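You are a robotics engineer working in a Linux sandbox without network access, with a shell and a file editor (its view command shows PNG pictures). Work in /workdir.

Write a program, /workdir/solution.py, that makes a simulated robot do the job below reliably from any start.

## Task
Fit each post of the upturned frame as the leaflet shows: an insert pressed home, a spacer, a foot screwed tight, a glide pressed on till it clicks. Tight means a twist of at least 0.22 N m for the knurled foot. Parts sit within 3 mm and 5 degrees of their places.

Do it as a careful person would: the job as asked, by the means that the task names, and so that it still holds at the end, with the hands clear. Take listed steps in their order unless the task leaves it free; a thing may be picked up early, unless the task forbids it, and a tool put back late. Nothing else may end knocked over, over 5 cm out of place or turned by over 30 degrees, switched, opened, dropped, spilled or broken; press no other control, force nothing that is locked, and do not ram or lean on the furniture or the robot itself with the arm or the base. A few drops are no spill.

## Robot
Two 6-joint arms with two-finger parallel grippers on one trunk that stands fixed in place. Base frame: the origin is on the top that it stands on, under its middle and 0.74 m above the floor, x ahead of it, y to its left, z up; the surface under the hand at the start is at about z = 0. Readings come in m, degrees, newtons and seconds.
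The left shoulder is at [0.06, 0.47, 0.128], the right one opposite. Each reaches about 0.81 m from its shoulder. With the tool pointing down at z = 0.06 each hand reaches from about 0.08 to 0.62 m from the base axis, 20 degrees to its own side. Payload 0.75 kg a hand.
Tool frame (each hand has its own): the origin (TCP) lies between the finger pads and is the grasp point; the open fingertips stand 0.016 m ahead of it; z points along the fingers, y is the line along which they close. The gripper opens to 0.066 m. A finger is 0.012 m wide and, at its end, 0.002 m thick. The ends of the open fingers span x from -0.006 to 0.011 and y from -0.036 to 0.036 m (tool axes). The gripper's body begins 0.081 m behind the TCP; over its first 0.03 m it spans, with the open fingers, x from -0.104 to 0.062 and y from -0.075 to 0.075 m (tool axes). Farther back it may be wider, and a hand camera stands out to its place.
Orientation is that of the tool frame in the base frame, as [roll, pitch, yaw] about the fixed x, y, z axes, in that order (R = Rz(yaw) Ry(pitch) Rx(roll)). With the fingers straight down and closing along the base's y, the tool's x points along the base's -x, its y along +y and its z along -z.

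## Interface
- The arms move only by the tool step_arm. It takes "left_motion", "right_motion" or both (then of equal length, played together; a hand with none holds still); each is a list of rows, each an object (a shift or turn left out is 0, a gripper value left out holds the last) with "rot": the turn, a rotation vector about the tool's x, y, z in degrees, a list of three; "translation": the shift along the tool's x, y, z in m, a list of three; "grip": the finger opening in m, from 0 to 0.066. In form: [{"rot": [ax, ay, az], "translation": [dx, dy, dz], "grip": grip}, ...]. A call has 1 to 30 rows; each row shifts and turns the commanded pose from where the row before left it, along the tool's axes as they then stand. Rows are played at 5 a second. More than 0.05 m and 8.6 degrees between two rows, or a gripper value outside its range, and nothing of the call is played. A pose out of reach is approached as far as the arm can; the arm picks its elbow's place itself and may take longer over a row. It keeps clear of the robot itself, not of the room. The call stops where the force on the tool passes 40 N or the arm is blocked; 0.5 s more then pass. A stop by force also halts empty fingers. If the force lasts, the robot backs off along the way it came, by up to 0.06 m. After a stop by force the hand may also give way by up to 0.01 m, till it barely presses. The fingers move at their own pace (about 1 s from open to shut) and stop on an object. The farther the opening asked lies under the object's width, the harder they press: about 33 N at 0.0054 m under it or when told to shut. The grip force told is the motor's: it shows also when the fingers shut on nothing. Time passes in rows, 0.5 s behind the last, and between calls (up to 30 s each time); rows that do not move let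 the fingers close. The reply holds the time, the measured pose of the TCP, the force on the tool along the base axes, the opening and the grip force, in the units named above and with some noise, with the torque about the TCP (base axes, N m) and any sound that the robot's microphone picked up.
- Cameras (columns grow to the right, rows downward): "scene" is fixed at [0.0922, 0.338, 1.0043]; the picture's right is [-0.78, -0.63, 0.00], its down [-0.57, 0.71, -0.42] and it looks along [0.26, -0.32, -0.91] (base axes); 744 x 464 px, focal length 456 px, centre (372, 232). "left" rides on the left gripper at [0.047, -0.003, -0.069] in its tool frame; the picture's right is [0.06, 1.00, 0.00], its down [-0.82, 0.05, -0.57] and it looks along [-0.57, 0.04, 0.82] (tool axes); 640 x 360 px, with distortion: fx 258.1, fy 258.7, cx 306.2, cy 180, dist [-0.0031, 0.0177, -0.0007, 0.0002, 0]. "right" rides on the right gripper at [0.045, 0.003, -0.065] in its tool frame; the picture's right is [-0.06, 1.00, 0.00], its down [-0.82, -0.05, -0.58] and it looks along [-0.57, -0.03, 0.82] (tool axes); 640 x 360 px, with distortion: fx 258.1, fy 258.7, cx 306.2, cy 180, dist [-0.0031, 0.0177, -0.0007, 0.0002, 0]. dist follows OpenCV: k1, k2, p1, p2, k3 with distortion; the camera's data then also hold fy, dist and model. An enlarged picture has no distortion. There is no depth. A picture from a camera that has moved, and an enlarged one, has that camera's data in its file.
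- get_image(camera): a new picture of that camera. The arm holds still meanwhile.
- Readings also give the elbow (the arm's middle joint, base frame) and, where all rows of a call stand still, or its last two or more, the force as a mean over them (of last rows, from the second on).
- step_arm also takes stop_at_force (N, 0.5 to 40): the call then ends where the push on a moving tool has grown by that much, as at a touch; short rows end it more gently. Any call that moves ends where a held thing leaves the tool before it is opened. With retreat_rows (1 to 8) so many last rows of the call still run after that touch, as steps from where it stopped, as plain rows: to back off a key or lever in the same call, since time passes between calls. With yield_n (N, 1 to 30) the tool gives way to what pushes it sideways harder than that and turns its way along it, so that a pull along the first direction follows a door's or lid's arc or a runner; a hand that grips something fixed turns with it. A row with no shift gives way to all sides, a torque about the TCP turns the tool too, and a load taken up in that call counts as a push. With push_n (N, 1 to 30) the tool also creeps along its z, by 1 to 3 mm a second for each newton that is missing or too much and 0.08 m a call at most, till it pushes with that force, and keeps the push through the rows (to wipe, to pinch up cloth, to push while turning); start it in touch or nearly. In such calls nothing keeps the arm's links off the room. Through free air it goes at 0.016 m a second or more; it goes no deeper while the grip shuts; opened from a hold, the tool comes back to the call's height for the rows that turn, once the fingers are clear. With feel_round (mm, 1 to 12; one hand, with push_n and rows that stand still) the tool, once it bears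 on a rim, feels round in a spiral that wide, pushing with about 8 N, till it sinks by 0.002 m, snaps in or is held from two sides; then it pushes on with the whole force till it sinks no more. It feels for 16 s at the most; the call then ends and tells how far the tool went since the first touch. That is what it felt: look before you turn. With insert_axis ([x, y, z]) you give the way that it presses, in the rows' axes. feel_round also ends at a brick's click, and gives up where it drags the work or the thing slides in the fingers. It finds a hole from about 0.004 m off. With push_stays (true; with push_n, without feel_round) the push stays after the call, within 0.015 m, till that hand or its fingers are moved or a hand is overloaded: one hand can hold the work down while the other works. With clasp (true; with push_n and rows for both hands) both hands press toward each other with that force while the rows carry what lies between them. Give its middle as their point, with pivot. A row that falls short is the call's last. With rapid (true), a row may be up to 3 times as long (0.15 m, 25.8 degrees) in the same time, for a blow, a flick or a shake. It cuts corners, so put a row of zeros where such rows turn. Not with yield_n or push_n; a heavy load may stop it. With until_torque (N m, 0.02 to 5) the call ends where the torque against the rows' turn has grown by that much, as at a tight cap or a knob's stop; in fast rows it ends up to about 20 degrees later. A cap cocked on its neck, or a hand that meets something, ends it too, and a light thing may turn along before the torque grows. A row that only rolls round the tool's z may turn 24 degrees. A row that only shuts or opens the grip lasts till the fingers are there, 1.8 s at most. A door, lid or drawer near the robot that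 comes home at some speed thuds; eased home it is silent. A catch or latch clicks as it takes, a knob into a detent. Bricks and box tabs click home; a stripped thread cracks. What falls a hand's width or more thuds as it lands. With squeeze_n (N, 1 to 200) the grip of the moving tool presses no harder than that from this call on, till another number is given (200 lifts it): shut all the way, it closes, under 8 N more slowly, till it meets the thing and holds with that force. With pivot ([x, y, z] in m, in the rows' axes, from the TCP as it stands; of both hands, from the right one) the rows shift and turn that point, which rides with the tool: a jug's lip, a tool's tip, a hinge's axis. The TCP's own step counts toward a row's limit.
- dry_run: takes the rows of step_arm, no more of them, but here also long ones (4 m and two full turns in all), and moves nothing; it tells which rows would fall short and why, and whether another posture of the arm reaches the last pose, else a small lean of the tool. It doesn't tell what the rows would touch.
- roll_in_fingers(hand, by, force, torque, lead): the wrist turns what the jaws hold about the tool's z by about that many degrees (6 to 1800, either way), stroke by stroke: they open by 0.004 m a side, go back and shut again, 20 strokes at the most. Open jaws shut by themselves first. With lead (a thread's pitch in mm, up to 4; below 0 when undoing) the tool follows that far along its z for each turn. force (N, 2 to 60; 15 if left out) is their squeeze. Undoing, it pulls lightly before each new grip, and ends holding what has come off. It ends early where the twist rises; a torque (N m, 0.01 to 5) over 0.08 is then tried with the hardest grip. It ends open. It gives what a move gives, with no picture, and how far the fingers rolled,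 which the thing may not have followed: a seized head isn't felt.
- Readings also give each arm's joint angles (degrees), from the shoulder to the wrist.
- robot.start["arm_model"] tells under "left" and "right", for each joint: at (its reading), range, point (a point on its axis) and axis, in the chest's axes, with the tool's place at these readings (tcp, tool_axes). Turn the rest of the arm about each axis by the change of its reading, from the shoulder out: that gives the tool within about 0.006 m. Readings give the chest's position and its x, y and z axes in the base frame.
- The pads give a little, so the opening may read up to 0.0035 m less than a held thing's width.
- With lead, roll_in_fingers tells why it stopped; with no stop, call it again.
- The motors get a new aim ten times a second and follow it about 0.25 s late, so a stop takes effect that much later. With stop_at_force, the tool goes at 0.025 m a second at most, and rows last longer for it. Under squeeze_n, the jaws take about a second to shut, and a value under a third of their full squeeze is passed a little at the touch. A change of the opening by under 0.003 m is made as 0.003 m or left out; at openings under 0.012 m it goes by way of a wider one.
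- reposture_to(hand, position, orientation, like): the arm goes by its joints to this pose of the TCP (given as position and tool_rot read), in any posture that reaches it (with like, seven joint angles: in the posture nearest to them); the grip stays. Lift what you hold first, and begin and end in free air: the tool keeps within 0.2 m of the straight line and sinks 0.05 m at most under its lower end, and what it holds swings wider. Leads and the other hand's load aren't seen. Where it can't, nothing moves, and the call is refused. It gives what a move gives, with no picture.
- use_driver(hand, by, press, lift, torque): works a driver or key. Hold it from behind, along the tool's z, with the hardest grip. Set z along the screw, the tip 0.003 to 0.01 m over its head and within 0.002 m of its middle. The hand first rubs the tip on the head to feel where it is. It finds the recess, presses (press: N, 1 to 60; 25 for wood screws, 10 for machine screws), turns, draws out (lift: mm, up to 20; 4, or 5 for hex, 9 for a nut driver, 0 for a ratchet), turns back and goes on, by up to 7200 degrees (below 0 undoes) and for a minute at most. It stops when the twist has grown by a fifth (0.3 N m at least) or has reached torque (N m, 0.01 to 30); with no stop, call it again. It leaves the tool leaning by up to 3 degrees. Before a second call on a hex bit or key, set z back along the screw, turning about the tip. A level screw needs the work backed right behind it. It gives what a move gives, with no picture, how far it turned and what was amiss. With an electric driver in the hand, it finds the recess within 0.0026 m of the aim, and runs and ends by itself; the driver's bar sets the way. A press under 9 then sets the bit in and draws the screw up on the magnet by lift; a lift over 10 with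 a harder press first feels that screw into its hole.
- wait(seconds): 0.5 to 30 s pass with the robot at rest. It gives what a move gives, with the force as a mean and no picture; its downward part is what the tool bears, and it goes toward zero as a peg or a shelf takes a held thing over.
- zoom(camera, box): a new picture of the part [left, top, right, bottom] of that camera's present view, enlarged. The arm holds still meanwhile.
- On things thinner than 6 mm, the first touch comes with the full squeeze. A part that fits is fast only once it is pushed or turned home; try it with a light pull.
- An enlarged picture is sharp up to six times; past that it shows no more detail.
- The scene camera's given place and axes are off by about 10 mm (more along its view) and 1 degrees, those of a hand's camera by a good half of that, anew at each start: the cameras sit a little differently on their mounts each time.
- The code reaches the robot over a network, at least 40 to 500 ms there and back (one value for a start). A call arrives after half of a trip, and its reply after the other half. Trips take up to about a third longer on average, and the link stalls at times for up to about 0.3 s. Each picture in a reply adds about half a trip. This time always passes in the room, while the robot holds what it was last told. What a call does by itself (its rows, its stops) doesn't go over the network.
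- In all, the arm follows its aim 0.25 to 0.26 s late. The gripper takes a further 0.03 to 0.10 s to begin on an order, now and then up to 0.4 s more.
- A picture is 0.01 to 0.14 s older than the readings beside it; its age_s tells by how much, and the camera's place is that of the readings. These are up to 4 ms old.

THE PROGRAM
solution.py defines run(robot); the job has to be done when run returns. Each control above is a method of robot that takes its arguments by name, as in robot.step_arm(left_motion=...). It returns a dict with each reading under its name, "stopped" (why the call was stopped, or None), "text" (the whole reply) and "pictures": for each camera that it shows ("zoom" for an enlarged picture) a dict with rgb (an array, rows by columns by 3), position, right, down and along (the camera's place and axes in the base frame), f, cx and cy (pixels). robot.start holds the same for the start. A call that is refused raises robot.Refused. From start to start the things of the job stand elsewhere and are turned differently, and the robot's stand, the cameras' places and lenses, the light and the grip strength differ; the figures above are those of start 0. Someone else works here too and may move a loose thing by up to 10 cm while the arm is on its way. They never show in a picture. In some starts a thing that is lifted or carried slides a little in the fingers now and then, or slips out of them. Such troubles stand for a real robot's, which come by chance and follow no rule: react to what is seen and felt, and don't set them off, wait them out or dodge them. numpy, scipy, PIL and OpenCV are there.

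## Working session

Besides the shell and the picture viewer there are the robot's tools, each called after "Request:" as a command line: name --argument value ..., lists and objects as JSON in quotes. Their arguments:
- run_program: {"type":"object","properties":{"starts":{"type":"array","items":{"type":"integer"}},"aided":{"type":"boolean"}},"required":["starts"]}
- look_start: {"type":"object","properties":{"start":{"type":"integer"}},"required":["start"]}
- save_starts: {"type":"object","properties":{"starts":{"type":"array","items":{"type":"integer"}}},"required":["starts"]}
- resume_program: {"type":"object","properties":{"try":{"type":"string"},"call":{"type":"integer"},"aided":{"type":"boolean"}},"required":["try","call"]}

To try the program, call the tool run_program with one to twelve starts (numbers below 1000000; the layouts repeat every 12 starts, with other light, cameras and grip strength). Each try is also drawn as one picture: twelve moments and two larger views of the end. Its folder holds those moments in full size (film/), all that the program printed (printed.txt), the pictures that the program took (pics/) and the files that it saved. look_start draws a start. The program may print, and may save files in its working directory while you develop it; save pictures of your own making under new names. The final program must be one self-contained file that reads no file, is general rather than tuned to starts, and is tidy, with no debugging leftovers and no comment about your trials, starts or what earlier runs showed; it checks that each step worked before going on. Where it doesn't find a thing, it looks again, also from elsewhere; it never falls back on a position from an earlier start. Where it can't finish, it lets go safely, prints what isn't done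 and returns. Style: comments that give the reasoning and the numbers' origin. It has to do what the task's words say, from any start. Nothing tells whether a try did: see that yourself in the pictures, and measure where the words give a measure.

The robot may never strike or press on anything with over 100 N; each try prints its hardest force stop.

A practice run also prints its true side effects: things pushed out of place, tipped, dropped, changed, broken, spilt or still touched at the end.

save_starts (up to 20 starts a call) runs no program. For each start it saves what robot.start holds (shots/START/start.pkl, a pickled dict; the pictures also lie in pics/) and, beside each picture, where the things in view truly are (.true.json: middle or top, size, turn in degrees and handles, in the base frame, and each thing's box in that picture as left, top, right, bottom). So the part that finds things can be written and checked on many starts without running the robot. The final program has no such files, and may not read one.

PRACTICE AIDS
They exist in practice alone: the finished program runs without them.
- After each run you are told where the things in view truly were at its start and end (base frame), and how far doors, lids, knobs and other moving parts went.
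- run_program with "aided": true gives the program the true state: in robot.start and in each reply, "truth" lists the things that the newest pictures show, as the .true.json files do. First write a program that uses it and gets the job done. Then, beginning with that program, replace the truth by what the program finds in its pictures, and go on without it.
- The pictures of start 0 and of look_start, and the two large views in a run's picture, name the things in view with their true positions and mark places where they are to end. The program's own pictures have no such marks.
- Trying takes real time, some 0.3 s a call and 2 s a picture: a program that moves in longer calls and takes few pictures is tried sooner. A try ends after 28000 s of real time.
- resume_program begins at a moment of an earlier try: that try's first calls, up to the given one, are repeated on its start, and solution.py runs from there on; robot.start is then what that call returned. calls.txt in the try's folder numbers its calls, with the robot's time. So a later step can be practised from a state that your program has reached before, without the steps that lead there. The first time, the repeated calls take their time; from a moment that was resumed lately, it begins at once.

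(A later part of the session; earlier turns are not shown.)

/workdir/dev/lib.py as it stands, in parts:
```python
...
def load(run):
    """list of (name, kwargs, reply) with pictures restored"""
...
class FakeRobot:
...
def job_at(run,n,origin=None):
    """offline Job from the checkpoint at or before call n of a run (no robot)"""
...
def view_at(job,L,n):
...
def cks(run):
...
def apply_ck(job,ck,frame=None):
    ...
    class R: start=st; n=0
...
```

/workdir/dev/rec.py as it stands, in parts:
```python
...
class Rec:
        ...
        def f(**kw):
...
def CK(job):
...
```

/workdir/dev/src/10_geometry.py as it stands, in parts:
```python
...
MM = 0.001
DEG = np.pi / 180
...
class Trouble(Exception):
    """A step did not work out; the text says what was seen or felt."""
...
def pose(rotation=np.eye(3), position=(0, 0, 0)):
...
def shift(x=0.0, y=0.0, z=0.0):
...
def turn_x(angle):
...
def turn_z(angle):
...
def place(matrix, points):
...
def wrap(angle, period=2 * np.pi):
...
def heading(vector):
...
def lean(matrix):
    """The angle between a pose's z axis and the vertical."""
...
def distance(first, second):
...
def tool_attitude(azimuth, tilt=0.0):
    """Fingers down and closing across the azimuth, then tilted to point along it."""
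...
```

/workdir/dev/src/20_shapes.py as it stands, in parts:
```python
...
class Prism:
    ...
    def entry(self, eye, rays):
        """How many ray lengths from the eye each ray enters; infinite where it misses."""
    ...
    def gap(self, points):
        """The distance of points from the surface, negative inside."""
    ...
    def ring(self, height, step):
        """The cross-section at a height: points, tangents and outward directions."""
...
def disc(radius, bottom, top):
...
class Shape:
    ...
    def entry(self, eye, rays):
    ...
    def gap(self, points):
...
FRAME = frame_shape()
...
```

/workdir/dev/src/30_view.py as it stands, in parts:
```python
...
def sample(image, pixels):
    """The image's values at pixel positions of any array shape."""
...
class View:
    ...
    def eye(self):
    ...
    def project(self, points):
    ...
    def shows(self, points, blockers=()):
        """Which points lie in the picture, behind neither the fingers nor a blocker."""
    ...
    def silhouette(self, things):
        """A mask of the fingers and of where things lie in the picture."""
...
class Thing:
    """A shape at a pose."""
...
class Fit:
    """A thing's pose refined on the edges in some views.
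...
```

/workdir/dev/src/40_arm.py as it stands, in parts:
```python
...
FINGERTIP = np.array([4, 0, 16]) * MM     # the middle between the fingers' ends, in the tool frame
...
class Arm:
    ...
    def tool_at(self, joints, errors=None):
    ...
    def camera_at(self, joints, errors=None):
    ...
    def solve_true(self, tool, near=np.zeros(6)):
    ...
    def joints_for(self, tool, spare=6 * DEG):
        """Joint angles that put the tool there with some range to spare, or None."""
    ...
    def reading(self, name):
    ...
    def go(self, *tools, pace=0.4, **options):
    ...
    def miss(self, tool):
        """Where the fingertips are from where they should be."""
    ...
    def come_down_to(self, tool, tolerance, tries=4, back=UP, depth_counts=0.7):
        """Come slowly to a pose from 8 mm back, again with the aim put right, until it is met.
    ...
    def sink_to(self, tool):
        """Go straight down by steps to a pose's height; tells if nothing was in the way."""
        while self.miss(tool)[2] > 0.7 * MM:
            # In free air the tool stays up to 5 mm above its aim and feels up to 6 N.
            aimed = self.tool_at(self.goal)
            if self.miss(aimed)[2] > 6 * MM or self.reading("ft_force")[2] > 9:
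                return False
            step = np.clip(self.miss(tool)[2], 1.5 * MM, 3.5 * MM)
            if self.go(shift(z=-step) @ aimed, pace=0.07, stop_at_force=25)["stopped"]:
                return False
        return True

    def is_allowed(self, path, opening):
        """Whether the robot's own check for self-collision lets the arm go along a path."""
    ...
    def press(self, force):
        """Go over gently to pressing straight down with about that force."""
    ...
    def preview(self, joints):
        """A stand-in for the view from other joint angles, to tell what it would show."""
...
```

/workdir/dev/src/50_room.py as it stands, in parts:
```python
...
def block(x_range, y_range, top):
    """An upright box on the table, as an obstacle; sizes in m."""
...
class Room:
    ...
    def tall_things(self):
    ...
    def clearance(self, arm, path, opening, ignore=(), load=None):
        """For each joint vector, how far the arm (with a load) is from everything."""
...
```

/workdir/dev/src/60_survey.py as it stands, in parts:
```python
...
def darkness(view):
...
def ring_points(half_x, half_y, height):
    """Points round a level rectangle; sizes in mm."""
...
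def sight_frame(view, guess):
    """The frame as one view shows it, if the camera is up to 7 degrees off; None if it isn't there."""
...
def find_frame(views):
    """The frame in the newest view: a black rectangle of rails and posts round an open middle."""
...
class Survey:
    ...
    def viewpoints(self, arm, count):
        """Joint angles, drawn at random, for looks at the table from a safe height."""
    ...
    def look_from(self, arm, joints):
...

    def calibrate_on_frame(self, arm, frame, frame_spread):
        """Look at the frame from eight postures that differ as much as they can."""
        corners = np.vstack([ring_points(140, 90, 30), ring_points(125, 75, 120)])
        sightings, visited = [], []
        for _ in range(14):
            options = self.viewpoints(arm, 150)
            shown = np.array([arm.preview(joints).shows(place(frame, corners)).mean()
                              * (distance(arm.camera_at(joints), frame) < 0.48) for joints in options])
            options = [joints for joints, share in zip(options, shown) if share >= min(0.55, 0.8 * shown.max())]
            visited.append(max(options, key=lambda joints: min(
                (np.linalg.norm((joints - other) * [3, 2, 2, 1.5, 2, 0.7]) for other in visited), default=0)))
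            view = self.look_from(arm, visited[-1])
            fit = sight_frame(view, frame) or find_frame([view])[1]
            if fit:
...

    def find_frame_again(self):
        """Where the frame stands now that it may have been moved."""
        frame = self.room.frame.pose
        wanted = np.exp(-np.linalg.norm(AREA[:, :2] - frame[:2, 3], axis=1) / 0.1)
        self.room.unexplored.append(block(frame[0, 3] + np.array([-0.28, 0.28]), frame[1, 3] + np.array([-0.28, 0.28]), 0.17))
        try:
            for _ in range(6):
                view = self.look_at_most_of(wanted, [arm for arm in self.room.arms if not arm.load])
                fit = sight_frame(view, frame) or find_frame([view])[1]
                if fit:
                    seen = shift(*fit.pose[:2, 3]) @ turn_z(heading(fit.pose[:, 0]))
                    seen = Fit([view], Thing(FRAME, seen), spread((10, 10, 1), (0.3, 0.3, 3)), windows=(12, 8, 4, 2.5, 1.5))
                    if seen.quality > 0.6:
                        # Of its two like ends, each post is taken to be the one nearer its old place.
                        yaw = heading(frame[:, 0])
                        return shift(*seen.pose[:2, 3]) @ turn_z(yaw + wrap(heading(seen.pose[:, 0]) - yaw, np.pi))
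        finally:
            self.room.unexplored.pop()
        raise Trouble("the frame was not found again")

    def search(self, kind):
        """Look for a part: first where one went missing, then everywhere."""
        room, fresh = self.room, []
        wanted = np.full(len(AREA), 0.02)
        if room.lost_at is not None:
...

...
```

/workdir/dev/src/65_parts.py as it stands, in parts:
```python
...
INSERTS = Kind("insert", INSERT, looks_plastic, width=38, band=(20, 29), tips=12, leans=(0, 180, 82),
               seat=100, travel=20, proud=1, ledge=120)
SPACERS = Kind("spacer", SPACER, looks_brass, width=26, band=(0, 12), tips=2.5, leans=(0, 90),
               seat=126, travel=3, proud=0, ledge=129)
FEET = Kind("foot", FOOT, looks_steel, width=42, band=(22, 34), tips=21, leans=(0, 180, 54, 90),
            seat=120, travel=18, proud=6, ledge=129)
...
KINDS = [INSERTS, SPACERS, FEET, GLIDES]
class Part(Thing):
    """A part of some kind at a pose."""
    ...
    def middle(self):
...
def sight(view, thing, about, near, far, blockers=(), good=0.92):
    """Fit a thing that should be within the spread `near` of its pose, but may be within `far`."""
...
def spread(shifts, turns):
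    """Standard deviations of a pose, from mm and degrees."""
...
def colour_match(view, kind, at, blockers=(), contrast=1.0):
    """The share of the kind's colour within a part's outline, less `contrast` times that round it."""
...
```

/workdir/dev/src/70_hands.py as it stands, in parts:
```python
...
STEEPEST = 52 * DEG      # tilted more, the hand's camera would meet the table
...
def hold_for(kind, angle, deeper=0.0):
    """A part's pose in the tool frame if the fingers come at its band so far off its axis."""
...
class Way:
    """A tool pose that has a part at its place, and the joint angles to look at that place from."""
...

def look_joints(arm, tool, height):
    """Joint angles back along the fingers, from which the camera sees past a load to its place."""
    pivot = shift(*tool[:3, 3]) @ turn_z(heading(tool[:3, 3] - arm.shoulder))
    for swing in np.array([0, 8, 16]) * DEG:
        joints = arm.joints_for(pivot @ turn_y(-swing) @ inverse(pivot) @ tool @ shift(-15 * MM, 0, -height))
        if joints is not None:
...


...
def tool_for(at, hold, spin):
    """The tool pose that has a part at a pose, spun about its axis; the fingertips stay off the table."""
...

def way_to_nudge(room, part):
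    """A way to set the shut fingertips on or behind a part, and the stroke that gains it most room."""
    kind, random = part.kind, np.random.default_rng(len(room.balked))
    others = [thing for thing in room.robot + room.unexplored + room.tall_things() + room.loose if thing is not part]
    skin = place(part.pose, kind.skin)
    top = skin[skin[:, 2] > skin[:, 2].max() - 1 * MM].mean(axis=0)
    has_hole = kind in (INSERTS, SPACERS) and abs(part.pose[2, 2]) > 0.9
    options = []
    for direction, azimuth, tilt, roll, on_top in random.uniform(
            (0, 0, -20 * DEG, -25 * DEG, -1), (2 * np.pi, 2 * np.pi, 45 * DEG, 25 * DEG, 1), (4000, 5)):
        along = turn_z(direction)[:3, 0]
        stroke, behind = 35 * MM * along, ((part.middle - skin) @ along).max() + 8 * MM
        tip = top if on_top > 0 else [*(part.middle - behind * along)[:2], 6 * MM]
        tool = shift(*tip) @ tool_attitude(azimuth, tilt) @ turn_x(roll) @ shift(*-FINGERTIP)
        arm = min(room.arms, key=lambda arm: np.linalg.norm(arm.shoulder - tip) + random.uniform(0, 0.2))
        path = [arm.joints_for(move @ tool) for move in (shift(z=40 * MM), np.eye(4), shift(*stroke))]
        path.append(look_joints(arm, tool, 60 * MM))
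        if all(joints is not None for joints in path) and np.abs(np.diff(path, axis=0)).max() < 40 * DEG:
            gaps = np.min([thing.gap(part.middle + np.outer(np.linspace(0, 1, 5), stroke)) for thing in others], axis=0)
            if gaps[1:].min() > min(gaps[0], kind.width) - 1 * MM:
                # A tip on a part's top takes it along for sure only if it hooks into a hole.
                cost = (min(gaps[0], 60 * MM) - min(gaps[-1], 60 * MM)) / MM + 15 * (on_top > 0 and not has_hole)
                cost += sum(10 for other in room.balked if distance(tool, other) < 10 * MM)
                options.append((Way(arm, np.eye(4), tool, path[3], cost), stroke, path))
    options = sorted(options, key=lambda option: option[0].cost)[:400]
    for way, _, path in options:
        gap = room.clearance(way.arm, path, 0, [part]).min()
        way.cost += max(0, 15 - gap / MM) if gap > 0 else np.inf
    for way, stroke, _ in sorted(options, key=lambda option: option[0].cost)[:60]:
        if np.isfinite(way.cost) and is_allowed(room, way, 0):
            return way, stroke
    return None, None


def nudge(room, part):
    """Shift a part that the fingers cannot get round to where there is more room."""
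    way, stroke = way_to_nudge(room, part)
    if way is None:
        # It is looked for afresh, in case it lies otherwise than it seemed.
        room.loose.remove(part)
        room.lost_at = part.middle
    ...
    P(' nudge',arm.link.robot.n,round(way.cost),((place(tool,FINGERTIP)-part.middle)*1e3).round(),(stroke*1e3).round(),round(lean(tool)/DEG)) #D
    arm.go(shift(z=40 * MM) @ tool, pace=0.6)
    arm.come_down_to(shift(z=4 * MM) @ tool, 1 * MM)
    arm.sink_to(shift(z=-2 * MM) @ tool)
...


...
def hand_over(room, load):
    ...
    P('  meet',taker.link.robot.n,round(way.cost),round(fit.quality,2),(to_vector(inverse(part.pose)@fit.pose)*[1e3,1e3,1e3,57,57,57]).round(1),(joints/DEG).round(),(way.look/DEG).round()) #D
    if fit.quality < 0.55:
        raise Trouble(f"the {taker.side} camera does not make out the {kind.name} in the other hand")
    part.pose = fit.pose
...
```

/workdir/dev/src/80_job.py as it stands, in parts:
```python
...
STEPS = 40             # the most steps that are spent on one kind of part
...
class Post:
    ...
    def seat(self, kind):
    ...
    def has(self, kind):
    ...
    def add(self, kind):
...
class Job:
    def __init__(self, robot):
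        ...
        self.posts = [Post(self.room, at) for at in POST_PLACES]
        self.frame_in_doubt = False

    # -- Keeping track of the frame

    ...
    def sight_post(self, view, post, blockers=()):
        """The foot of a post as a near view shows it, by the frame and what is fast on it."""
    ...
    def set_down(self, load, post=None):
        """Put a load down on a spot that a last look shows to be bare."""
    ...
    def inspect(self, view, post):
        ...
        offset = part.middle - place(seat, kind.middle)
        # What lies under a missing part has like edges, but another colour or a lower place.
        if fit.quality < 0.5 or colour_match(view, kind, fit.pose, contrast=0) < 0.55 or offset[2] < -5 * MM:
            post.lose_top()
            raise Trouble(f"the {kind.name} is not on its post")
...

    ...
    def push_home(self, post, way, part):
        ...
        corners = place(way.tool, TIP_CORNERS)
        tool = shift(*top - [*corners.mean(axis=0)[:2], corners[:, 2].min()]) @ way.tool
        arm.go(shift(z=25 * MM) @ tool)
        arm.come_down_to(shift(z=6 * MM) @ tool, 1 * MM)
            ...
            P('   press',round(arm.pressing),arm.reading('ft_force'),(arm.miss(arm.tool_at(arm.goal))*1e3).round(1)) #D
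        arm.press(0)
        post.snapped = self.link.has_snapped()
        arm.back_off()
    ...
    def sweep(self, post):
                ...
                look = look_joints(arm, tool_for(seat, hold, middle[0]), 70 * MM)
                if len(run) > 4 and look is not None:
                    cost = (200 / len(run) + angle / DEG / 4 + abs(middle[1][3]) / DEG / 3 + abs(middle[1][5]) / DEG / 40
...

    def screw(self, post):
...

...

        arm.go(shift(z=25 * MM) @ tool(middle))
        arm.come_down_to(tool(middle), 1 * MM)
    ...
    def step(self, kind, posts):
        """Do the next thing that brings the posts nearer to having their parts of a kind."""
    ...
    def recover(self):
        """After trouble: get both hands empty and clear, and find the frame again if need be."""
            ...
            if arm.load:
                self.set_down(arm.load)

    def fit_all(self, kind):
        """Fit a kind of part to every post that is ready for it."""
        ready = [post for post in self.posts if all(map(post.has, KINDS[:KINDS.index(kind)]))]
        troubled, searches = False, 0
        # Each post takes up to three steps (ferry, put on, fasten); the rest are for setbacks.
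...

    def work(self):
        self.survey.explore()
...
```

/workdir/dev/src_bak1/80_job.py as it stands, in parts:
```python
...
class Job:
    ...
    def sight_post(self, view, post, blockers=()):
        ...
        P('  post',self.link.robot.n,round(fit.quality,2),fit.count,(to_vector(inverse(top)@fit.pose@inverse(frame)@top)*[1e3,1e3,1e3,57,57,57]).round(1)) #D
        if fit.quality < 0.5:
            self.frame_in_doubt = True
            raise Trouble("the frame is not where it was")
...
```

View /tmp/w/a.png

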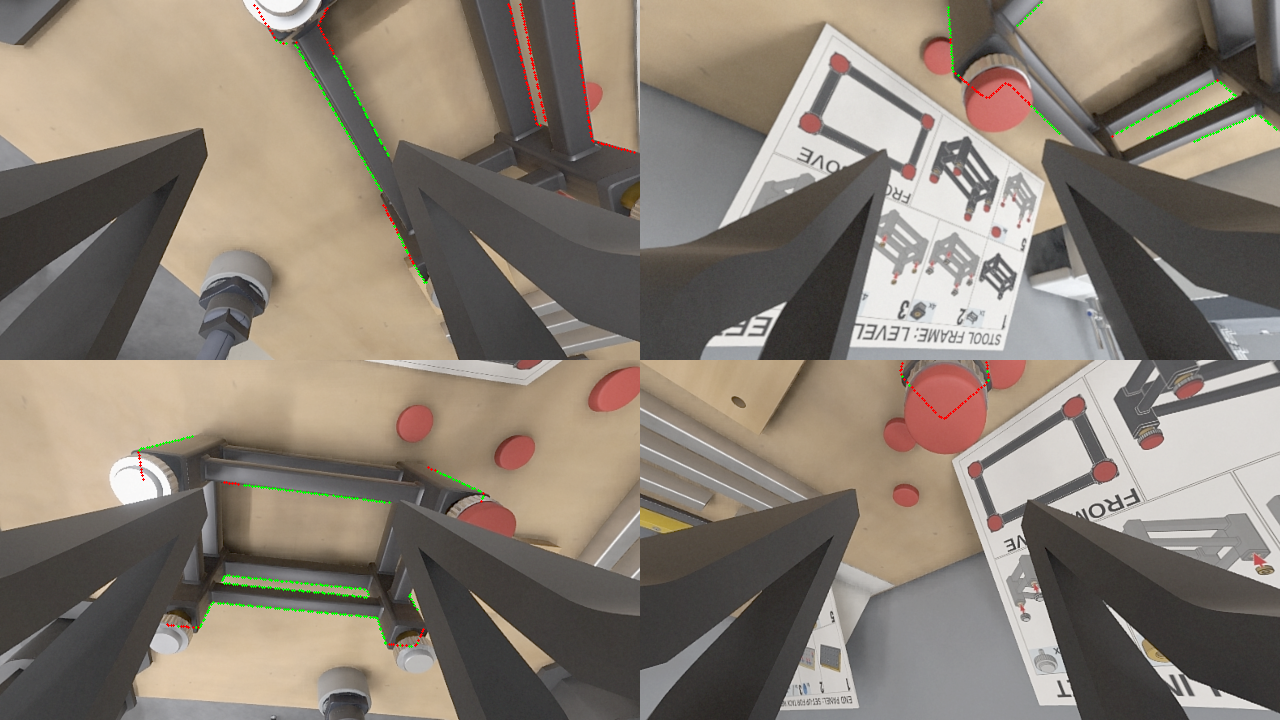

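```bash
cd /workdir; cat > /tmp/w/t5.py <<'E'
exec(open('/workdir/dev/lib.py').read())
run='020_start3'; L=load(run); job=job_at(run,450); room=job.room; arm=job.arms[0]
part=[p for p in room.loose if p.kind is SPACERS][0]; print(part.middle, arm.errors[:9]*np.r_[[57]*6,[1e3]*3])
def parts(j):
    out={}
    sv=(room.robot,room.frame,room.fitted,room.loose,room.unexplored,room.leaflet)
    for nm in ('robot','frame','fitted','loose'):
        room.robot,room.frame,room.fitted,room.loose,room.unexplored,room.leaflet=[],None,[],[],[],[]
        setattr(room,nm,dict(zip(('robot','frame','fitted','loose'),sv))[nm])
        out[nm]=round(room.clearance(arm,[j],0,[part])[0]*1e3,1)
    room.robot,room.frame,room.fitted,room.loose,room.unexplored,room.leaflet=sv
    return out
for n in (455,456,476,479,480):
    job.link.readings=L[n][2]; print(n,parts(arm.joints),place(arm.tool,FINGERTIP),L[n][2]['left_torque'])
# landscape
tip=part.middle+[0,0,.006]; R=[]
for az in range(0,360,10):
  for tilt in range(-30,46,5):
    for roll in range(-30,31,5):
        tool=shift(*tip)@tool_attitude(az*DEG,tilt*DEG)@turn_x(roll*DEG)@shift(*-FINGERTIP); j=arm.joints_for(tool)
        if j is not None: R.append((az,tilt,roll,j))
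g=room.clearance(arm,[r[3] for r in R],0,[part]); o=np.argsort(-g)
print(len(R),(g>0).sum(),(g>.004).sum())
for i in o[:12]: print(R[i][:3],round(g[i]*1e3,1),parts(R[i][3]),look_joints(arm,arm.tool_at(R[i][3]),.06) is not None)
L=load('020_start10'); job=job_at('020_start10',418); job.link.readings=L[418][2]; print(job.arms[0].joints/DEG)
E
python /tmp/w/t5.py | sed -e 's/np.float[0-9]*//g'
```

```text
[0.1318 0.3576 0.0063] [ 0.0032  0.1651  0.1611 -0.5657  0.5016  0.6348  0.0151 -0.001   1.1977]
455 {'robot': (16.4), 'frame': (18.6), 'fitted': (12.1), 'loose': (19.4)} [0.1234 0.3588 0.0515] [-0.01, 0.02, -0.04]
456 {'robot': (17.3), 'frame': (5.0), 'fitted': (0.8), 'loose': (18.7)} [0.1239 0.3529 0.0263] [-0.29, -0.08, 0.01]
476 {'robot': (9.8), 'frame': (3.6), 'fitted': (0.2), 'loose': (37.0)} [0.1283 0.3586 0.0162] [0.03, 0.04, 0.02]
479 {'robot': (8.9), 'frame': (2.0), 'fitted': (-0.1), 'loose': (37.6)} [0.1286 0.3586 0.012 ] [0.15, 0.17, -0.01]
480 {'robot': (32.5), 'frame': (-0.4), 'fitted': (8.3), 'loose': (38.2)} [0.1564 0.344  0.0112] [0.03, 0.12, -0.08]
5917 375 225
(40, -25, -15) 15.0 {'robot': (15.0), 'frame': (17.0), 'fitted': (17.3), 'loose': (23.4)} True
(30, -25, -10) 14.2 {'robot': (14.2), 'frame': (17.0), 'fitted': (20.4), 'loose': (25.6)} True
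(210, 35, 10) 14.1 {'robot': (14.1), 'frame': (18.4), 'fitted': (15.0), 'loose': (18.4)} True
(50, -25, -20) 13.6 {'robot': (13.6), 'frame': (16.2), 'fitted': (16.8), 'loose': (20.5)} True
(30, -30, -10) 13.5 {'robot': (13.5), 'frame': (13.5), 'fitted': (13.5), 'loose': (13.5)} True
(20, -30, -5) 13.4 {'robot': (13.4), 'frame': (14.8), 'fitted': (14.8), 'loose': (14.8)} True
(350, -30, 10) 13.3 {'robot': (13.5), 'frame': (13.3), 'fitted': (13.3), 'loose': (13.5)} True
(200, 35, 5) 13.0 {'robot': (13.0), 'frame': (18.7), 'fitted': (19.3), 'loose': (19.3)} True
(0, -30, 5) 12.9 {'robot': (12.9), 'frame': (14.8), 'fitted': (14.8), 'loose': (14.8)} True
(30, -20, -10) 12.9 {'robot': (12.9), 'frame': (13.4), 'fitted': (14.2), 'loose': (32.1)} True
(10, -30, 0) 12.9 {'robot': (12.9), 'frame': (15.2), 'fitted': (15.2), 'loose': (15.2)} True
(20, -25, -5) 12.8 {'robot': (12.8), 'frame': (15.9), 'fitted': (25.0), 'loose': (26.8)} True
[-50.303   61.421    4.8794  -2.1434 108.6074   2.9999]
```

```bash
cd /workdir; cat > /tmp/w/t6.py <<'E'
exec(open('/workdir/dev/lib.py').read())
import re
def P(*a): pass
ims=[]
for s in (2,3,8,9,10,11):
    run=f'020_start{s}'; L=load(run); C=cks(run); job=job_at(run,C[0]['n'])
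    lines=open(f'/workdir/runs/{run}/out.txt').read().split('\n')
    KN={k.name:k for k in KINDS}; kind=None; cnt={}
    for i,ln in enumerate(lines):
        if ln.startswith(' take'): kind=KN[ln.split()[2]]
        if ln.startswith('  post') and lines[i-1].startswith('  load'):
            n=int(ln.split()[1]); ck=[c for c in C if c['n']<=n][-1]; apply_ck(job,ck)
            v=view_at(job,L,n); post=min(job.posts,key=lambda p:distance(p.seat(kind),v.arm.tool))
            if kind in post.kinds: continue
            v.hidden=v.silhouette([Part(kind,v.arm.tool@hold_for(kind,np.pi-lean(v.arm.tool)))]) if 0 else v.hidden
            try: seat=job.sight_post(v,post,[Part(kind,v.arm.tool@hold_for(kind,np.pi-lean(v.arm.tool)))])@shift(z=kind.seat)
            except Trouble: continue
            part=Part(kind,shift(z=kind.proud)@seat); about=part.pose@shift(*kind.middle)
            fit = sight(v, part, about, spread((0.1, 0.1, 3), (0.3, 0.3, 0.5)), spread((0.1, 0.1, 6), (0.3, 0.3, 0.5)))
            free = sight(v, part, about, spread((2, 2, 2), (4, 4, 3)), spread((6, 6, 4), (12, 12, 10)))
            print(kind.name,s,n,*[(round(f.quality,2),round(float(colour_match(v, kind, f.pose, contrast=0)),2),(np.r_[place(f.pose,kind.middle)-place(seat,kind.middle),lean(f.pose)/DEG*1e-3]*1e3).round(1).tolist()) for f in (fit,free)])
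            if kind is INSERTS and len(ims)<6 and cnt.get(s,0)<1: ims.append(v.rgb[:,:,::-1]); cnt[s]=1
cv2.imwrite('/tmp/w/a.png',np.vstack([np.hstack(ims[i:i+2]) for i in (0,2,4)]))
E
python /tmp/w/t6.py | sed -e 's/np.float[0-9]*//g; s/[(),]//g' | sort -s -k1,1 | awk '{c[$1]++; if ($1=="insert" || c[$1]<12) print}'
```

```text
foot 2 498 0.14 0.29 [-0.0 -0.0 4.2 0.0] 0.29 0.27 [-1.3 -0.5 5.9 5.2]
foot 2 616 0.2 0.06 [-0.0 -0.0 4.2 0.1] 0.29 0.08 [-0.2 -0.5 6.5 3.0]
foot 2 716 0.39 0.01 [-0.1 0.0 -22.1 0.1] 0.39 0.06 [-2.1 5.8 1.4 19.3]
foot 3 551 0.18 0.05 [0.0 -0.0 8.3 0.0] 0.35 0.06 [-13.8 -1.4 4.1 17.3]
foot 3 655 0.18 0.0 [0.0 -0.0 4.9 0.0] 0.4 0.0 [3.5 10.0 -4.3 20.6]
foot 3 760 0.16 0.0 [-0.0 0.0 3.7 0.0] 0.32 0.0 [-6.0 7.2 2.8 30.6]
foot 3 865 0.17 0.01 [0.0 0.0 6.3 0.0] 0.25 0.01 [0.5 0.0 5.5 4.6]
foot 8 461 0.3 0.05 [-0.0 0.0 -18.2 0.1] 0.36 0.11 [-10.8 -6.5 -0.2 19.3]
foot 8 576 0.22 0.1 [0.0 -0.0 3.7 0.1] 0.32 0.03 [4.1 -10.4 -2.4 24.6]
foot 8 687 0.25 0.02 [-0.0 0.0 0.5 0.0] 0.3 0.01 [-1.1 1.0 4.0 0.5]
foot 8 788 0.19 0.04 [-0.0 0.0 4.4 0.0] 0.39 0.06 [1.8 -2.2 -1.0 34.8]
glide 2 829 0.24 0.17 [-0.0 -0.0 -4.5 0.0] 0.76 0.14 [-2.2 -0.3 -1.2 17.7]
glide 2 906 0.44 0.05 [-0.0 0.0 -2.6 0.0] 0.89 0.04 [-1.0 0.2 -0.4 12.4]
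glide 2 948 0.37 0.07 [-0.0 0.0 -4.6 0.0] 0.64 0.04 [-2.4 1.0 -0.0 15.6]
glide 3 965 0.52 0.0 [-0.0 -0.0 -9.1 0.0] 0.91 0.0 [-3.7 -5.9 -2.2 2.7]
glide 3 1006 0.62 0.0 [-0.0 0.0 -6.6 0.0] 0.87 0.0 [-0.3 2.9 -1.6 2.9]
glide 3 1050 0.51 0.01 [-0.0 0.0 -3.8 0.0] 0.86 0.01 [-1.0 0.5 -1.8 2.6]
glide 3 1096 0.46 0.01 [-0.0 0.0 -3.7 0.0] 0.81 0.01 [-0.3 1.2 -1.5 0.6]
glide 8 888 0.54 0.0 [-0.0 -0.0 -8.3 0.0] 0.96 0.0 [-3.5 -4.2 -0.9 1.8]
glide 8 985 0.64 0.0 [-0.0 -0.0 -6.9 0.0] 0.95 0.0 [-0.2 -3.2 -0.9 4.0]
glide 8 1062 0.36 0.08 [-0.0 0.0 -3.8 0.0] 0.72 0.07 [-1.1 0.7 -2.0 0.7]
glide 8 1103 0.46 0.01 [-0.0 0.0 -9.0 0.0] 0.98 0.0 [-5.8 3.0 -2.4 3.2]
insert 2 80 0.39 0.41 [0.0 -0.0 -9.0 0.0] 0.45 0.37 [0.1 -11.1 0.5 5.0]
insert 2 111 0.45 0.95 [-0.0 0.0 -8.3 0.0] 0.46 0.95 [0.2 0.4 -6.1 9.4]
insert 2 158 0.32 0.93 [0.1 -0.0 -4.7 0.0] 0.61 0.93 [1.6 2.4 -18.0 12.5]
insert 2 203 0.47 0.96 [-0.0 0.0 -9.3 0.0] 0.45 0.92 [-1.5 -0.8 -3.8 5.1]
insert 3 104 0.51 0.93 [0.1 -0.0 -7.6 0.0] 0.37 0.88 [-1.6 0.4 -7.1 2.8]
insert 3 151 0.32 0.94 [0.0 0.0 -8.2 0.0] 0.47 0.94 [0.5 -0.8 -4.9 3.5]
insert 3 195 0.5 0.93 [0.0 -0.1 -6.4 0.1] 0.61 0.95 [0.2 -0.3 -7.9 14.1]
insert 3 241 0.31 0.9 [0.0 -0.0 5.2 0.0] 0.49 0.97 [3.7 -1.6 -5.4 4.4]
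insert 8 90 0.5 0.97 [0.0 0.0 -8.2 0.0] 0.45 0.85 [0.4 -3.8 -6.1 10.7]
insert 8 139 0.59 0.96 [-0.0 -0.0 -8.3 0.0] 0.61 0.96 [-0.0 -0.1 -8.2 2.6]
insert 8 185 0.47 0.97 [-0.0 -0.0 -8.4 0.0] 0.42 0.94 [-0.6 -0.2 -6.2 3.2]
insert 8 228 0.46 0.97 [-0.0 -0.1 -9.1 0.0] 0.52 0.92 [2.1 0.0 9.2 8.0]
insert 9 78 0.27 0.89 [-0.0 -0.1 -8.2 0.0] 0.45 0.9 [-8.5 0.4 -2.5 27.1]
insert 9 123 0.39 0.98 [0.0 -0.0 -21.1 0.0] 0.5 0.95 [-0.2 5.0 -7.4 21.6]
insert 9 138 0.33 0.97 [-0.0 -0.0 -8.7 0.0] 0.31 0.93 [-1.5 -0.2 -4.1 8.5]
insert 9 180 0.27 0.95 [-0.0 0.0 -2.3 0.0] 0.41 0.96 [-9.6 -0.6 -6.8 8.3]
insert 9 233 0.2 0.92 [-0.0 0.1 -8.2 0.0] 0.45 0.9 [-8.6 1.5 0.4 9.3]
insert 10 81 0.48 0.97 [-0.0 -0.0 -8.1 0.0] 0.45 0.96 [-0.5 0.1 -5.8 5.0]
insert 10 129 0.33 0.96 [0.1 -0.0 -6.8 0.0] 0.67 0.96 [1.0 2.1 -20.8 9.6]
insert 10 171 0.42 0.96 [-0.0 0.0 -9.0 0.0] 0.49 0.96 [0.1 -0.5 -7.4 2.6]
insert 10 215 0.28 0.91 [0.0 -0.0 -4.4 0.0] 0.37 0.91 [0.3 -0.4 -4.7 2.4]
insert 11 85 0.34 0.94 [-0.0 -0.0 1.7 0.0] 0.57 0.98 [0.5 -3.2 -9.4 5.3]
insert 11 135 0.42 0.94 [0.0 -0.0 -7.3 0.0] 0.48 0.95 [-0.0 -0.9 -4.9 6.4]
insert 11 183 0.5 0.96 [0.0 -0.1 -4.7 0.0] 0.45 0.97 [0.5 0.0 -4.0 2.4]
insert 11 236 0.33 0.89 [-0.0 0.0 -15.8 0.0] 0.51 0.89 [-0.4 1.7 -7.2 19.7]
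spacer 2 384 0.53 0.34 [-0.0 0.0 -4.6 0.0] 0.79 0.33 [-0.5 0.6 -1.5 23.6]
spacer 2 437 0.54 0.32 [-0.0 -0.0 -1.5 0.0] 0.79 0.3 [-0.6 -0.1 -0.1 19.0]
spacer 2 468 0.5 0.33 [-0.0 -0.0 -1.2 0.0] 0.8 0.31 [-0.8 -0.2 0.9 15.7]
spacer 3 292 0.42 0.34 [-0.0 0.0 -2.6 0.0] 0.78 0.32 [-0.0 0.7 -0.7 22.0]
spacer 3 330 0.46 0.34 [-0.0 0.0 -1.8 0.0] 0.79 0.31 [-0.3 0.6 -0.1 19.7]
spacer 3 366 0.59 0.34 [-0.0 -0.0 -3.3 0.0] 0.74 0.32 [-0.6 0.1 -1.2 19.6]
spacer 3 514 0.53 0.33 [-0.0 0.0 -2.8 0.0] 0.74 0.32 [-0.2 0.4 -1.9 10.2]
spacer 3 524 0.48 0.34 [0.0 0.0 -3.3 0.0] 0.75 0.32 [0.5 0.4 -1.4 22.8]
spacer 8 306 0.49 0.3 [-0.0 0.0 -1.0 0.0] 0.81 0.29 [0.4 -0.5 -0.4 20.3]
spacer 8 337 0.46 0.29 [0.1 0.0 1.8 0.0] 0.73 0.29 [0.3 0.1 2.0 11.2]
spacer 8 367 0.49 0.3 [0.0 -0.0 -0.0 0.0] 0.84 0.28 [-0.5 0.2 1.1 25.0]
```

```bash
cd /workdir; grep -n "INSERT = " -A14 dev/src/20_shapes.py; grep -n "def glide_shape" -B3 -A14 dev/src/20_shapes.py; sed -n 1,130p dev/src/20_shapes.py; cat dev/ed.py
```

```text
178:INSERT = Shape([square(19, 4, 20, 29), square(15.5, 2, 0, 20)], "black",
179-               marks=[(disc(9, 0, 0), 26, 1, 3)])
180-SPACER = Shape([disc(13, 0.8, 11.2), disc(12.2, 0, 12)], "brass",
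181-               marks=[(disc(6.3, 0, 0), 12, 1, 0), (disc(6.3, 0, 0), 0, -1, 0)])
182-FOOT = Shape([disc(5, 0, 22), disc(20.5, 22, 34.2), disc(14.3, 34, 40)], "steel",
183-             marks=[(disc(13.7, 0, 0), 40, 1, 0), (disc(20.2, 0, 0), 34.2, 1, 0), (disc(20.2, 0, 0), 22, -1, 0)])
184-
185-
186-def glide_shape(across=38.4):
187-    """The glide is a soft cup: between the pads it is squashed to a smaller width along its y."""
188-    half = across / 2
189-    return Shape([Prism(19.2, half, half, 0, 10.5), Prism(18.2, half - 1, half - 1, 10.5, 12)], "red")
190-
191-
192-GLIDE = glide_shape()
183-             marks=[(disc(13.7, 0, 0), 40, 1, 0), (disc(20.2, 0, 0), 34.2, 1, 0), (disc(20.2, 0, 0), 22, -1, 0)])
184-
185-
186:def glide_shape(across=38.4):
187-    """The glide is a soft cup: between the pads it is squashed to a smaller width along its y."""
188-    half = across / 2
189-    return Shape([Prism(19.2, half, half, 0, 10.5), Prism(18.2, half - 1, half - 1, 10.5, 12)], "red")
190-
191-
192-GLIDE = glide_shape()

# ---------------------------------------------------------------------------
# Shapes
# ---------------------------------------------------------------------------

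class Prism:
    """A rounded rectangle (a disc, if all rounding) drawn out along its own z; sizes in mm."""

    def __init__(self, half_x, half_y, radius, bottom, top, at=np.eye(4), rims=True):
        self.core = np.array([half_x - radius, half_y - radius]) * MM
        self.radius, self.ends = radius * MM, (bottom * MM, top * MM)
        self.at, self.rims = at, rims
        # For ray casting it is the inside of 24 side planes and two end planes.
        around = np.arange(24) * np.pi / 12
        sides = np.c_[np.cos(around), np.sin(around), np.zeros(24)]
        reach = np.abs(sides[:, :2]) @ self.core + self.radius * np.cos(np.pi / 24)
        self.normals = np.vstack([sides, UP, -UP]) @ at[:3, :3].T
        self.offsets = np.r_[reach, self.ends[1], -self.ends[0]] + self.normals @ at[:3, 3]

    def moved(self, by):
        other = copy.copy(self)
        other.at, other.normals = by @ self.at, self.normals @ by[:3, :3].T
        other.offsets = self.offsets + other.normals @ by[:3, 3]
        return other

    def entry(self, eye, rays):
        """How many ray lengths from the eye each ray enters; infinite where it misses."""
        slope = rays @ self.normals.T
        cross = (self.offsets - self.normals @ eye) / np.where(slope == 0, 1e-12, slope)
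        first = np.where(slope < 0, cross, -np.inf).max(axis=1)
        last = np.where(slope >= 0, cross, np.inf).min(axis=1)
        return np.where((first < last) & (last > 0), first, np.inf)

    def gap(self, points):
        """The distance of points from the surface, negative inside."""
        local = place(inverse(self.at), points)
        side = np.abs(local[..., :2]) - self.core
        side = (np.linalg.norm(np.maximum(side, 0), axis=-1)
                + np.minimum(side.max(axis=-1), 0) - self.radius)
        end = np.maximum(self.ends[0] - local[..., 2], local[..., 2] - self.ends[1])
        return (np.hypot(np.maximum(side, 0), np.maximum(end, 0))
                + np.minimum(np.maximum(side, end), 0))

    def section(self, step):
        """Points round the cross-section and their outward normals."""
        points, normals = [], []
        on_arc = max(2, int(np.ceil(self.radius * np.pi / 2 / step)))
        for quarter, signs in enumerate([(1, 1), (-1, 1), (-1, -1), (1, -1)]):
            angles = (quarter + (np.arange(on_arc) + 0.5) / on_arc) * np.pi / 2
            normals.append(np.c_[np.cos(angles), np.sin(angles)])
            points.append(self.core * signs + self.radius * normals[-1])
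            normal, along = turn_z((quarter + 1) * np.pi / 2)[:2, :2].T
            length = 2 * self.core[quarter % 2]
            count = int(round(length / step))
            normals.append(np.tile(normal, (count, 1)))
            points.append(self.core * signs + self.radius * normal
                          + np.outer((np.arange(count) + 0.5) / max(count, 1) * length, along))
        return np.vstack(points), np.vstack(normals)

    def ring(self, height, step):
        """The cross-section at a height: points, tangents and outward directions."""
        points, normals = self.section(step)
        outward = np.c_[normals, np.zeros(len(points))]
        return np.c_[points, np.full(len(points), height)], np.cross(UP, outward), outward

    def outline(self, eye, step):
        """Where the surface turns away from the eye: points, tangents, outward directions."""
        eye = place(inverse(self.at), eye)
        pieces = []
        for height, sign in zip(self.ends, (-1, 1)) if self.rims else ():
            points, tangents, outward = self.ring(height, step)
            side_seen = ((eye - points) * outward).sum(axis=1) > 0
            keep = side_seen != ((eye[2] - height) * sign > 0)
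            pieces.append((points[keep], tangents[keep], outward[keep] + sign * UP))
        around = (np.arange(360) + 0.5) * DEG
        normals = np.c_[np.cos(around), np.sin(around)]
        points = np.sign(normals) * self.core + self.radius * normals
        seen = ((eye[:2] - points) * normals).sum(axis=1) > 0
        heights = np.arange(self.ends[0] + step / 2, self.ends[1], step)
        ones = np.ones((len(heights), 1))
        for i in np.flatnonzero(seen != np.roll(seen, -1)):
            i = i if seen[i] else (i + 1) % 360
            pieces.append((np.c_[ones * points[i], heights], ones * UP,
                           ones * np.r_[normals[i], 0]))
        pieces.append((np.zeros((0, 3)),) * 3)
        points, tangents, outward = (np.vstack(part) for part in zip(*pieces))
        return place(self.at, points), tangents @ self.at[:3, :3].T, outward @ self.at[:3, :3].T


def disc(radius, bottom, top):
    return Prism(radius, radius, radius, bottom, top)


def square(half, radius, bottom, top, at=np.eye(4)):
    return Prism(half, half, radius, bottom, top, at)


class Shape:
    """Solid prisms of some paint, and the edges by which a picture shows where they are.

    Marks are further rings that show on it: (prism, height in mm, side it is seen from, how many
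    mm it may lie under the surface). Edges below `lowest` (mm) are left out.
    """

    def __init__(self, solids, paint=None, marks=(), lowest=-np.inf):
        self.solids, self.marks, self.lowest = solids, list(marks), lowest * MM
        self.solid_paints, self.mark_paints = [paint] * len(solids), [paint] * len(marks)

    def joined(self, other, at):
        both = copy.copy(self)
        both.solids = self.solids + [solid.moved(at) for solid in other.solids]
        both.marks = self.marks + [(prism.moved(at), *rest) for prism, *rest in other.marks]
        both.solid_paints = self.solid_paints + other.solid_paints
        both.mark_paints = self.mark_paints + other.mark_paints
        return both

    def entries(self, eye, rays):
        return np.array([solid.entry(eye, rays) for solid in self.solids])

    def entry(self, eye, rays):
        return self.entries(eye, rays).min(axis=0)

    def gap(self, points):
        return np.min([solid.gap(points) for solid in self.solids], axis=0)

    def edges(self, eye, step, pixel):
        """Edge points, tangents, normals of their planes of sight, and which rim black things."""
        pieces = [solid.outline(eye, step) for solid in self.solids]
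        for prism, height, side, _ in self.marks:
            points, tangents, outward = prism.ring(height * MM, step)
import sys
def sub(f,a,b,cnt=1):
    p='/workdir/dev/src/'+f; s=open(p).read()
    assert s.count(a)>=1, (f,a[:60])
    assert cnt!=1 or s.count(a)==1, ('many',f,a[:60])
    open(p,'w').write(s.replace(a,b))
def cut(f,a,b,new):
    p='/workdir/dev/src/'+f; s=open(p).read(); i=s.index(a); j=s.index(b,i) if b else len(s)
    open(p,'w').write(s[:i]+new+s[j:])
```

```bash
cd /workdir; cp -r dev/src dev/src_bak3; cat > /tmp/w/p2.py <<'E'
import sys; sys.path.insert(0,'/workdir/dev'); from ed import *
# look
cut('70_hands.py','def look_joints','    pivot =','''def look_joints(arm, tool, height):
    """Joint angles back along the fingers, from which the camera sees the place of a tool pose."""
    # An empty hand has it in mid picture; a load has to be moved out of the line of sight.
    aside = -15 * MM if arm.load else 5 * MM
''')
sub('70_hands.py','tool @ shift(-15 * MM, 0, -height))','tool @ shift(aside, 0, -height))')
# nudge
cut('70_hands.py','def way_to_nudge','def nudge(','''def way_to_nudge(room, part):
    """A way to set the shut fingertips on or behind a part, and a stroke that gains it room."""
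    kind, random = part.kind, np.random.default_rng(len(room.balked))
    others = [thing for thing in room.robot + room.unexplored + room.tall_things() + room.loose if thing is not part]
    skin = place(part.pose, kind.skin)
    top = skin[skin[:, 2] > skin[:, 2].max() - 1 * MM].mean(axis=0)
    has_hole = kind in (INSERTS, SPACERS) and abs(part.pose[2, 2]) > 0.9

    def rate(numbers):
        direction, azimuth, tilt, roll, on_top, side = numbers
        arm, along = room.arms[int(side > 0)], turn_z(direction)[:3, 0]
        stroke, behind = 30 * MM * along, ((part.middle - skin) @ along).max() + 8 * MM
        tip = top if on_top > 0 else [*(part.middle - behind * along)[:2], 6 * MM]
        tool = shift(*tip) @ tool_attitude(azimuth, tilt) @ turn_x(roll) @ shift(*-FINGERTIP)
        if arm.joints_for(tool) is None or lean(tool) < np.pi - STEEPEST:
            return None
        path = [arm.joints_for(move @ tool) for move in (shift(z=25 * MM), np.eye(4), shift(*stroke))]
        path.append(look_joints(arm, tool, 60 * MM))
        if any(joints is None for joints in path) or np.abs(np.diff(path, axis=0)).max() > 40 * DEG:
            return None
        gaps = np.min([thing.gap(part.middle + np.outer(np.linspace(0, 1, 5), stroke)) for thing in others], axis=0)
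        if gaps[1:].min() < min(gaps[0], kind.width) - 1 * MM:
            return None
        # The hand's room counts more than the part's gain. A tip on top takes it along for sure only
        # if it hooks into a hole.
        room_left = room.clearance(arm, path, 0, [part]).min()
        cost = (3 * max(0, 12 - room_left / MM) - (min(gaps[-1], 60 * MM) - min(gaps[0], 60 * MM)) / MM
                + 15 * (on_top > 0 and not has_hole)
                + sum(10 for other in room.balked if np.abs(other - tool).max() < 0.15))
        return Way(arm, np.eye(4), tool, path[3], cost), stroke, room_left, numbers

    # Ways are drawn at random, and then again and again round the best so far.
    found, drawn = [], random.uniform(-1, 1, (2500, 6)) * [np.pi, np.pi, 45 * DEG, 30 * DEG, 1, 1]
    for _ in range(4):
        found = sorted(found + list(filter(None, map(rate, drawn))), key=lambda entry: entry[0].cost)
        drawn = [numbers + random.normal(size=6) * [12, 12, 6, 6, 0, 0] * DEG
                 for *_, numbers in found[:30] for _ in range(8)]
    for way, stroke, room_left, _ in found[:300:6]:
        if room_left > 2 * MM and is_allowed(room, way, 0):
            return way, stroke
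    return None, None


''')
sub('70_hands.py','arm.go(shift(z=40 * MM) @ tool, pace=0.6)\n    arm.come_down_to(shift(z=4','arm.go(shift(z=25 * MM) @ tool, pace=0.6)\n    arm.come_down_to(shift(z=4')
# sink_to
cut('40_arm.py','        while self.miss(tool)[2] > 0.7 * MM:','            step = np.clip','''        # In free air the tool falls up to 5 mm farther behind its aim, and feels up to 6 N.
        most_lag = max(self.miss(self.tool_at(self.goal))[2], 0) + 6 * MM
        while self.miss(tool)[2] > 0.7 * MM:
            aimed = self.tool_at(self.goal)
            if self.miss(aimed)[2] > most_lag or self.reading("ft_force")[2] > 9:
                return False
''')
# press aim
sub('80_job.py','''        tool = shift(*top - [*corners.mean(axis=0)[:2], corners[:, 2].min()]) @ way.tool
''','''        # Of tilted tips, only the lower corners touch.
        lowest = corners[:, 2].min()
        touch = np.average(corners, axis=0, weights=np.exp((lowest - corners[:, 2]) / (3 * MM)))
        tool = shift(*top - [*touch[:2], lowest]) @ way.tool
''')
sub('80_job.py','''        arm.press(0)
''','''            if not arm.pressing:
                break
        arm.press(0)
''')
# presence
sub('80_job.py','''        # What lies under a missing part has like edges, but another colour or a lower place.
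        if fit.quality < 0.5 or colour_match(view, kind, fit.pose, contrast=0) < 0.55 or offset[2] < -5 * MM:
''','''        # What lies under a missing part has like edges, but another colour. An insert is as dark as
        # its post, except for its brass bush.
        match = (1 - sample(darkness(view), view.project(place(part.pose, BUSH))).mean() if kind is INSERTS
                 else colour_match(view, kind, part.pose, contrast=0))
        P('  match',round(float(match),2)) #D
        if fit.quality < 0.5 or match < 0.55 or offset[2] < -6 * MM:
''')
sub('20_shapes.py','SPACER = Shape','BUSH = disc(7, 0, 0).ring(26 * MM, 2 * MM)[0]\nSPACER = Shape')
sub('80_job.py','if fit.quality < 0.55:\n            self.frame_in_doubt','if fit.quality < 0.5:\n            self.frame_in_doubt')
# sweep
sub('80_job.py','''                if len(run) > 4 and look is not None:''','''                above = arm.joints_for(shift(z=FEET.proud + 20 * MM) @ tool_for(seat, hold, middle[0]), spare=4.5 * DEG)
                if len(run) > 4 and look is not None and above is not None:''')
sub('80_job.py','arm.go(shift(z=25 * MM) @ tool(middle))','arm.go(shift(z=20 * MM) @ tool(middle))',cnt=2)
# frame again
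cut('60_survey.py','    def calibrate_on_frame','            visited.append','''    def frame_viewpoints(self, arm, frame):
        """Joint angles, drawn at random, from which the camera sees much of the frame."""
        corners = place(frame, np.vstack([ring_points(140, 90, 30), ring_points(125, 75, 120)]))
        options = self.viewpoints(arm, 150)
        shown = np.array([arm.preview(joints).shows(corners).mean() * (distance(arm.camera_at(joints), frame) < 0.48)
                          for joints in options])
        return [joints for joints, share in zip(options, shown) if share >= min(0.55, 0.8 * shown.max())]

    def calibrate_on_frame(self, arm, frame, frame_spread):
        """Look at the frame from eight postures that differ as much as they can."""
        sightings, visited = [], []
        for _ in range(14):
            options = self.frame_viewpoints(arm, frame)
''')
cut('60_survey.py','    def find_frame_again','    def search','''    def find_frame_again(self):
        """Where the frame stands now that it may have been moved; a new place has to be seen twice."""
        room, frame = self.room, self.room.frame.pose
        arm = next(arm for arm in room.arms if not arm.load)
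        room.unexplored.append(block(*(frame[:2, 3:] + [-0.28, 0.28]), 0.17))
        try:
            for _ in range(8):
                view = self.look_from(arm, self.frame_viewpoints(arm, frame)[0])
                fit = sight_frame(view, frame) or find_frame([view])[1]
                if fit:
                    level_frame = Thing(FRAME, shift(*fit.pose[:2, 3]) @ turn_z(heading(fit.pose[:, 0])))
                    fit = Fit([view], level_frame, spread((10, 10, 1), (0.3, 0.3, 3)), windows=(12, 8, 4, 2.5, 1.5))
                if fit and fit.quality > 0.6:
                    # Of its two like ends, each post is taken to be the one nearer its old place.
                    turned = wrap(heading(fit.pose[:, 0]) - heading(frame[:, 0]), np.pi)
                    moved = distance(frame, fit.pose)
                    frame = shift(*fit.pose[:2, 3]) @ turn_z(heading(frame[:, 0]) + turned)
                    if moved < 4 * MM and abs(turned) < 2 * DEG:
                        return frame
        finally:
            room.unexplored.pop()
        raise Trouble("the frame was not found again")

''')
# fit_all
cut('80_job.py','        troubled, searches = False, 0','    def work','''        searches = 0
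        # Each post takes up to three steps (ferry, put on, fasten); the rest are for setbacks.
        for _ in range(STEPS):
            posts = [post for post in ready if not post.has(kind)]
            if not posts or searches > 2:
                break
            try:
                if self.troubled:
                    self.recover()
                self.step(kind, posts)
                CK(self) #D
            except Trouble as trouble:
                print(f"Setback: {trouble}.")
                P('TROUBLE',self.link.robot.n,trouble) #D
                self.troubled = True
                if isinstance(trouble, NotFound):
                    # What is nowhere on the table may have landed on a post, so those are looked at.
                    searches += 1
                    for post in posts:
                        post.add(kind)

''')
sub('80_job.py','        self.frame_in_doubt = False\n\n    # -- Keeping','        self.troubled = self.frame_in_doubt = False\n\n    # -- Keeping')
sub('80_job.py','''                self.set_down(arm.load)

''','''                self.set_down(arm.load)
        self.troubled = False

''')
E
python /tmp/w/p2.py; cat > /tmp/w/t1.py <<'E'
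exec(open('/workdir/dev/lib.py').read())
import time
job=job_at('020_start3',450); room=job.room
for a in job.arms: a.is_allowed=lambda *x: True
p=[p for p in room.loose if p.kind is SPACERS][0]
for i in range(3):
    t=time.time(); w,s=way_to_nudge(room,p); print(time.time()-t, w and (w.arm.side,w.cost,place(w.tool,FINGERTIP)-p.middle,lean(w.tool)/DEG,room.clearance(w.arm,[w.arm.solve_true(w.tool),w.arm.solve_true(shift(*s)@w.tool)],0,[p])),s); room.balked.append(w.tool)
E
python /tmp/w/t1.py; sed -i 's/^            print(kind.name,s,n/            if kind is INSERTS: print("bush",[round(float(1-sample(darkness(v),v.project(place(f.pose,BUSH))).mean()),2) for f in (fit,free)])\n            if 0: print(kind.name,s,n/; s/if kind in post.kinds: continue/if kind is not INSERTS or kind in post.kinds: continue/' /tmp/w/t6.py; python /tmp/w/t6.py | tr '\n' ' '
```

```text
7.619329214096069 ('left', np.float64(-24.909254798525584), array([ 0.    , -0.    ,  0.0056]), np.float64(143.51992827386462), array([0.0126, 0.0139])) [ 0.0269 -0.0134  0.    ]
7.562804222106934 ('left', np.float64(-25.573949047832915), array([ 0.    , -0.    ,  0.0056]), np.float64(151.71394416274887), array([0.0127, 0.017 ])) [ 0.0277 -0.0116  0.    ]
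7.455793857574463 ('left', np.float64(-25.34184074211493), array([ 0.    , -0.    ,  0.0056]), np.float64(140.92282239169725), array([0.0141, 0.0158])) [ 0.0271 -0.013   0.    ]
bush [0.0, 0.0] bush [0.0, 0.0] bush [0.0, 0.0] bush [0.0, 0.0] bush [0.0, 0.0] bush [0.0, 0.0] bush [0.0, 0.0] bush [0.0, 0.0] bush [0.0, 0.0] bush [0.0, 0.0] bush [0.0, 0.0] bush [0.0, 0.0] bush [0.0, 0.0] bush [0.0, 0.0] bush [0.0, 0.0] bush [0.0, 0.0] bush [0.0, 0.0] bush [0.0, 0.0] bush [0.0, 0.0] bush [0.0, 0.0] bush [0.0, 0.0] bush [0.0, 0.0] bush [0.0, 0.0] bush [0.0, 0.0] bush [0.0, 0.0] 
```

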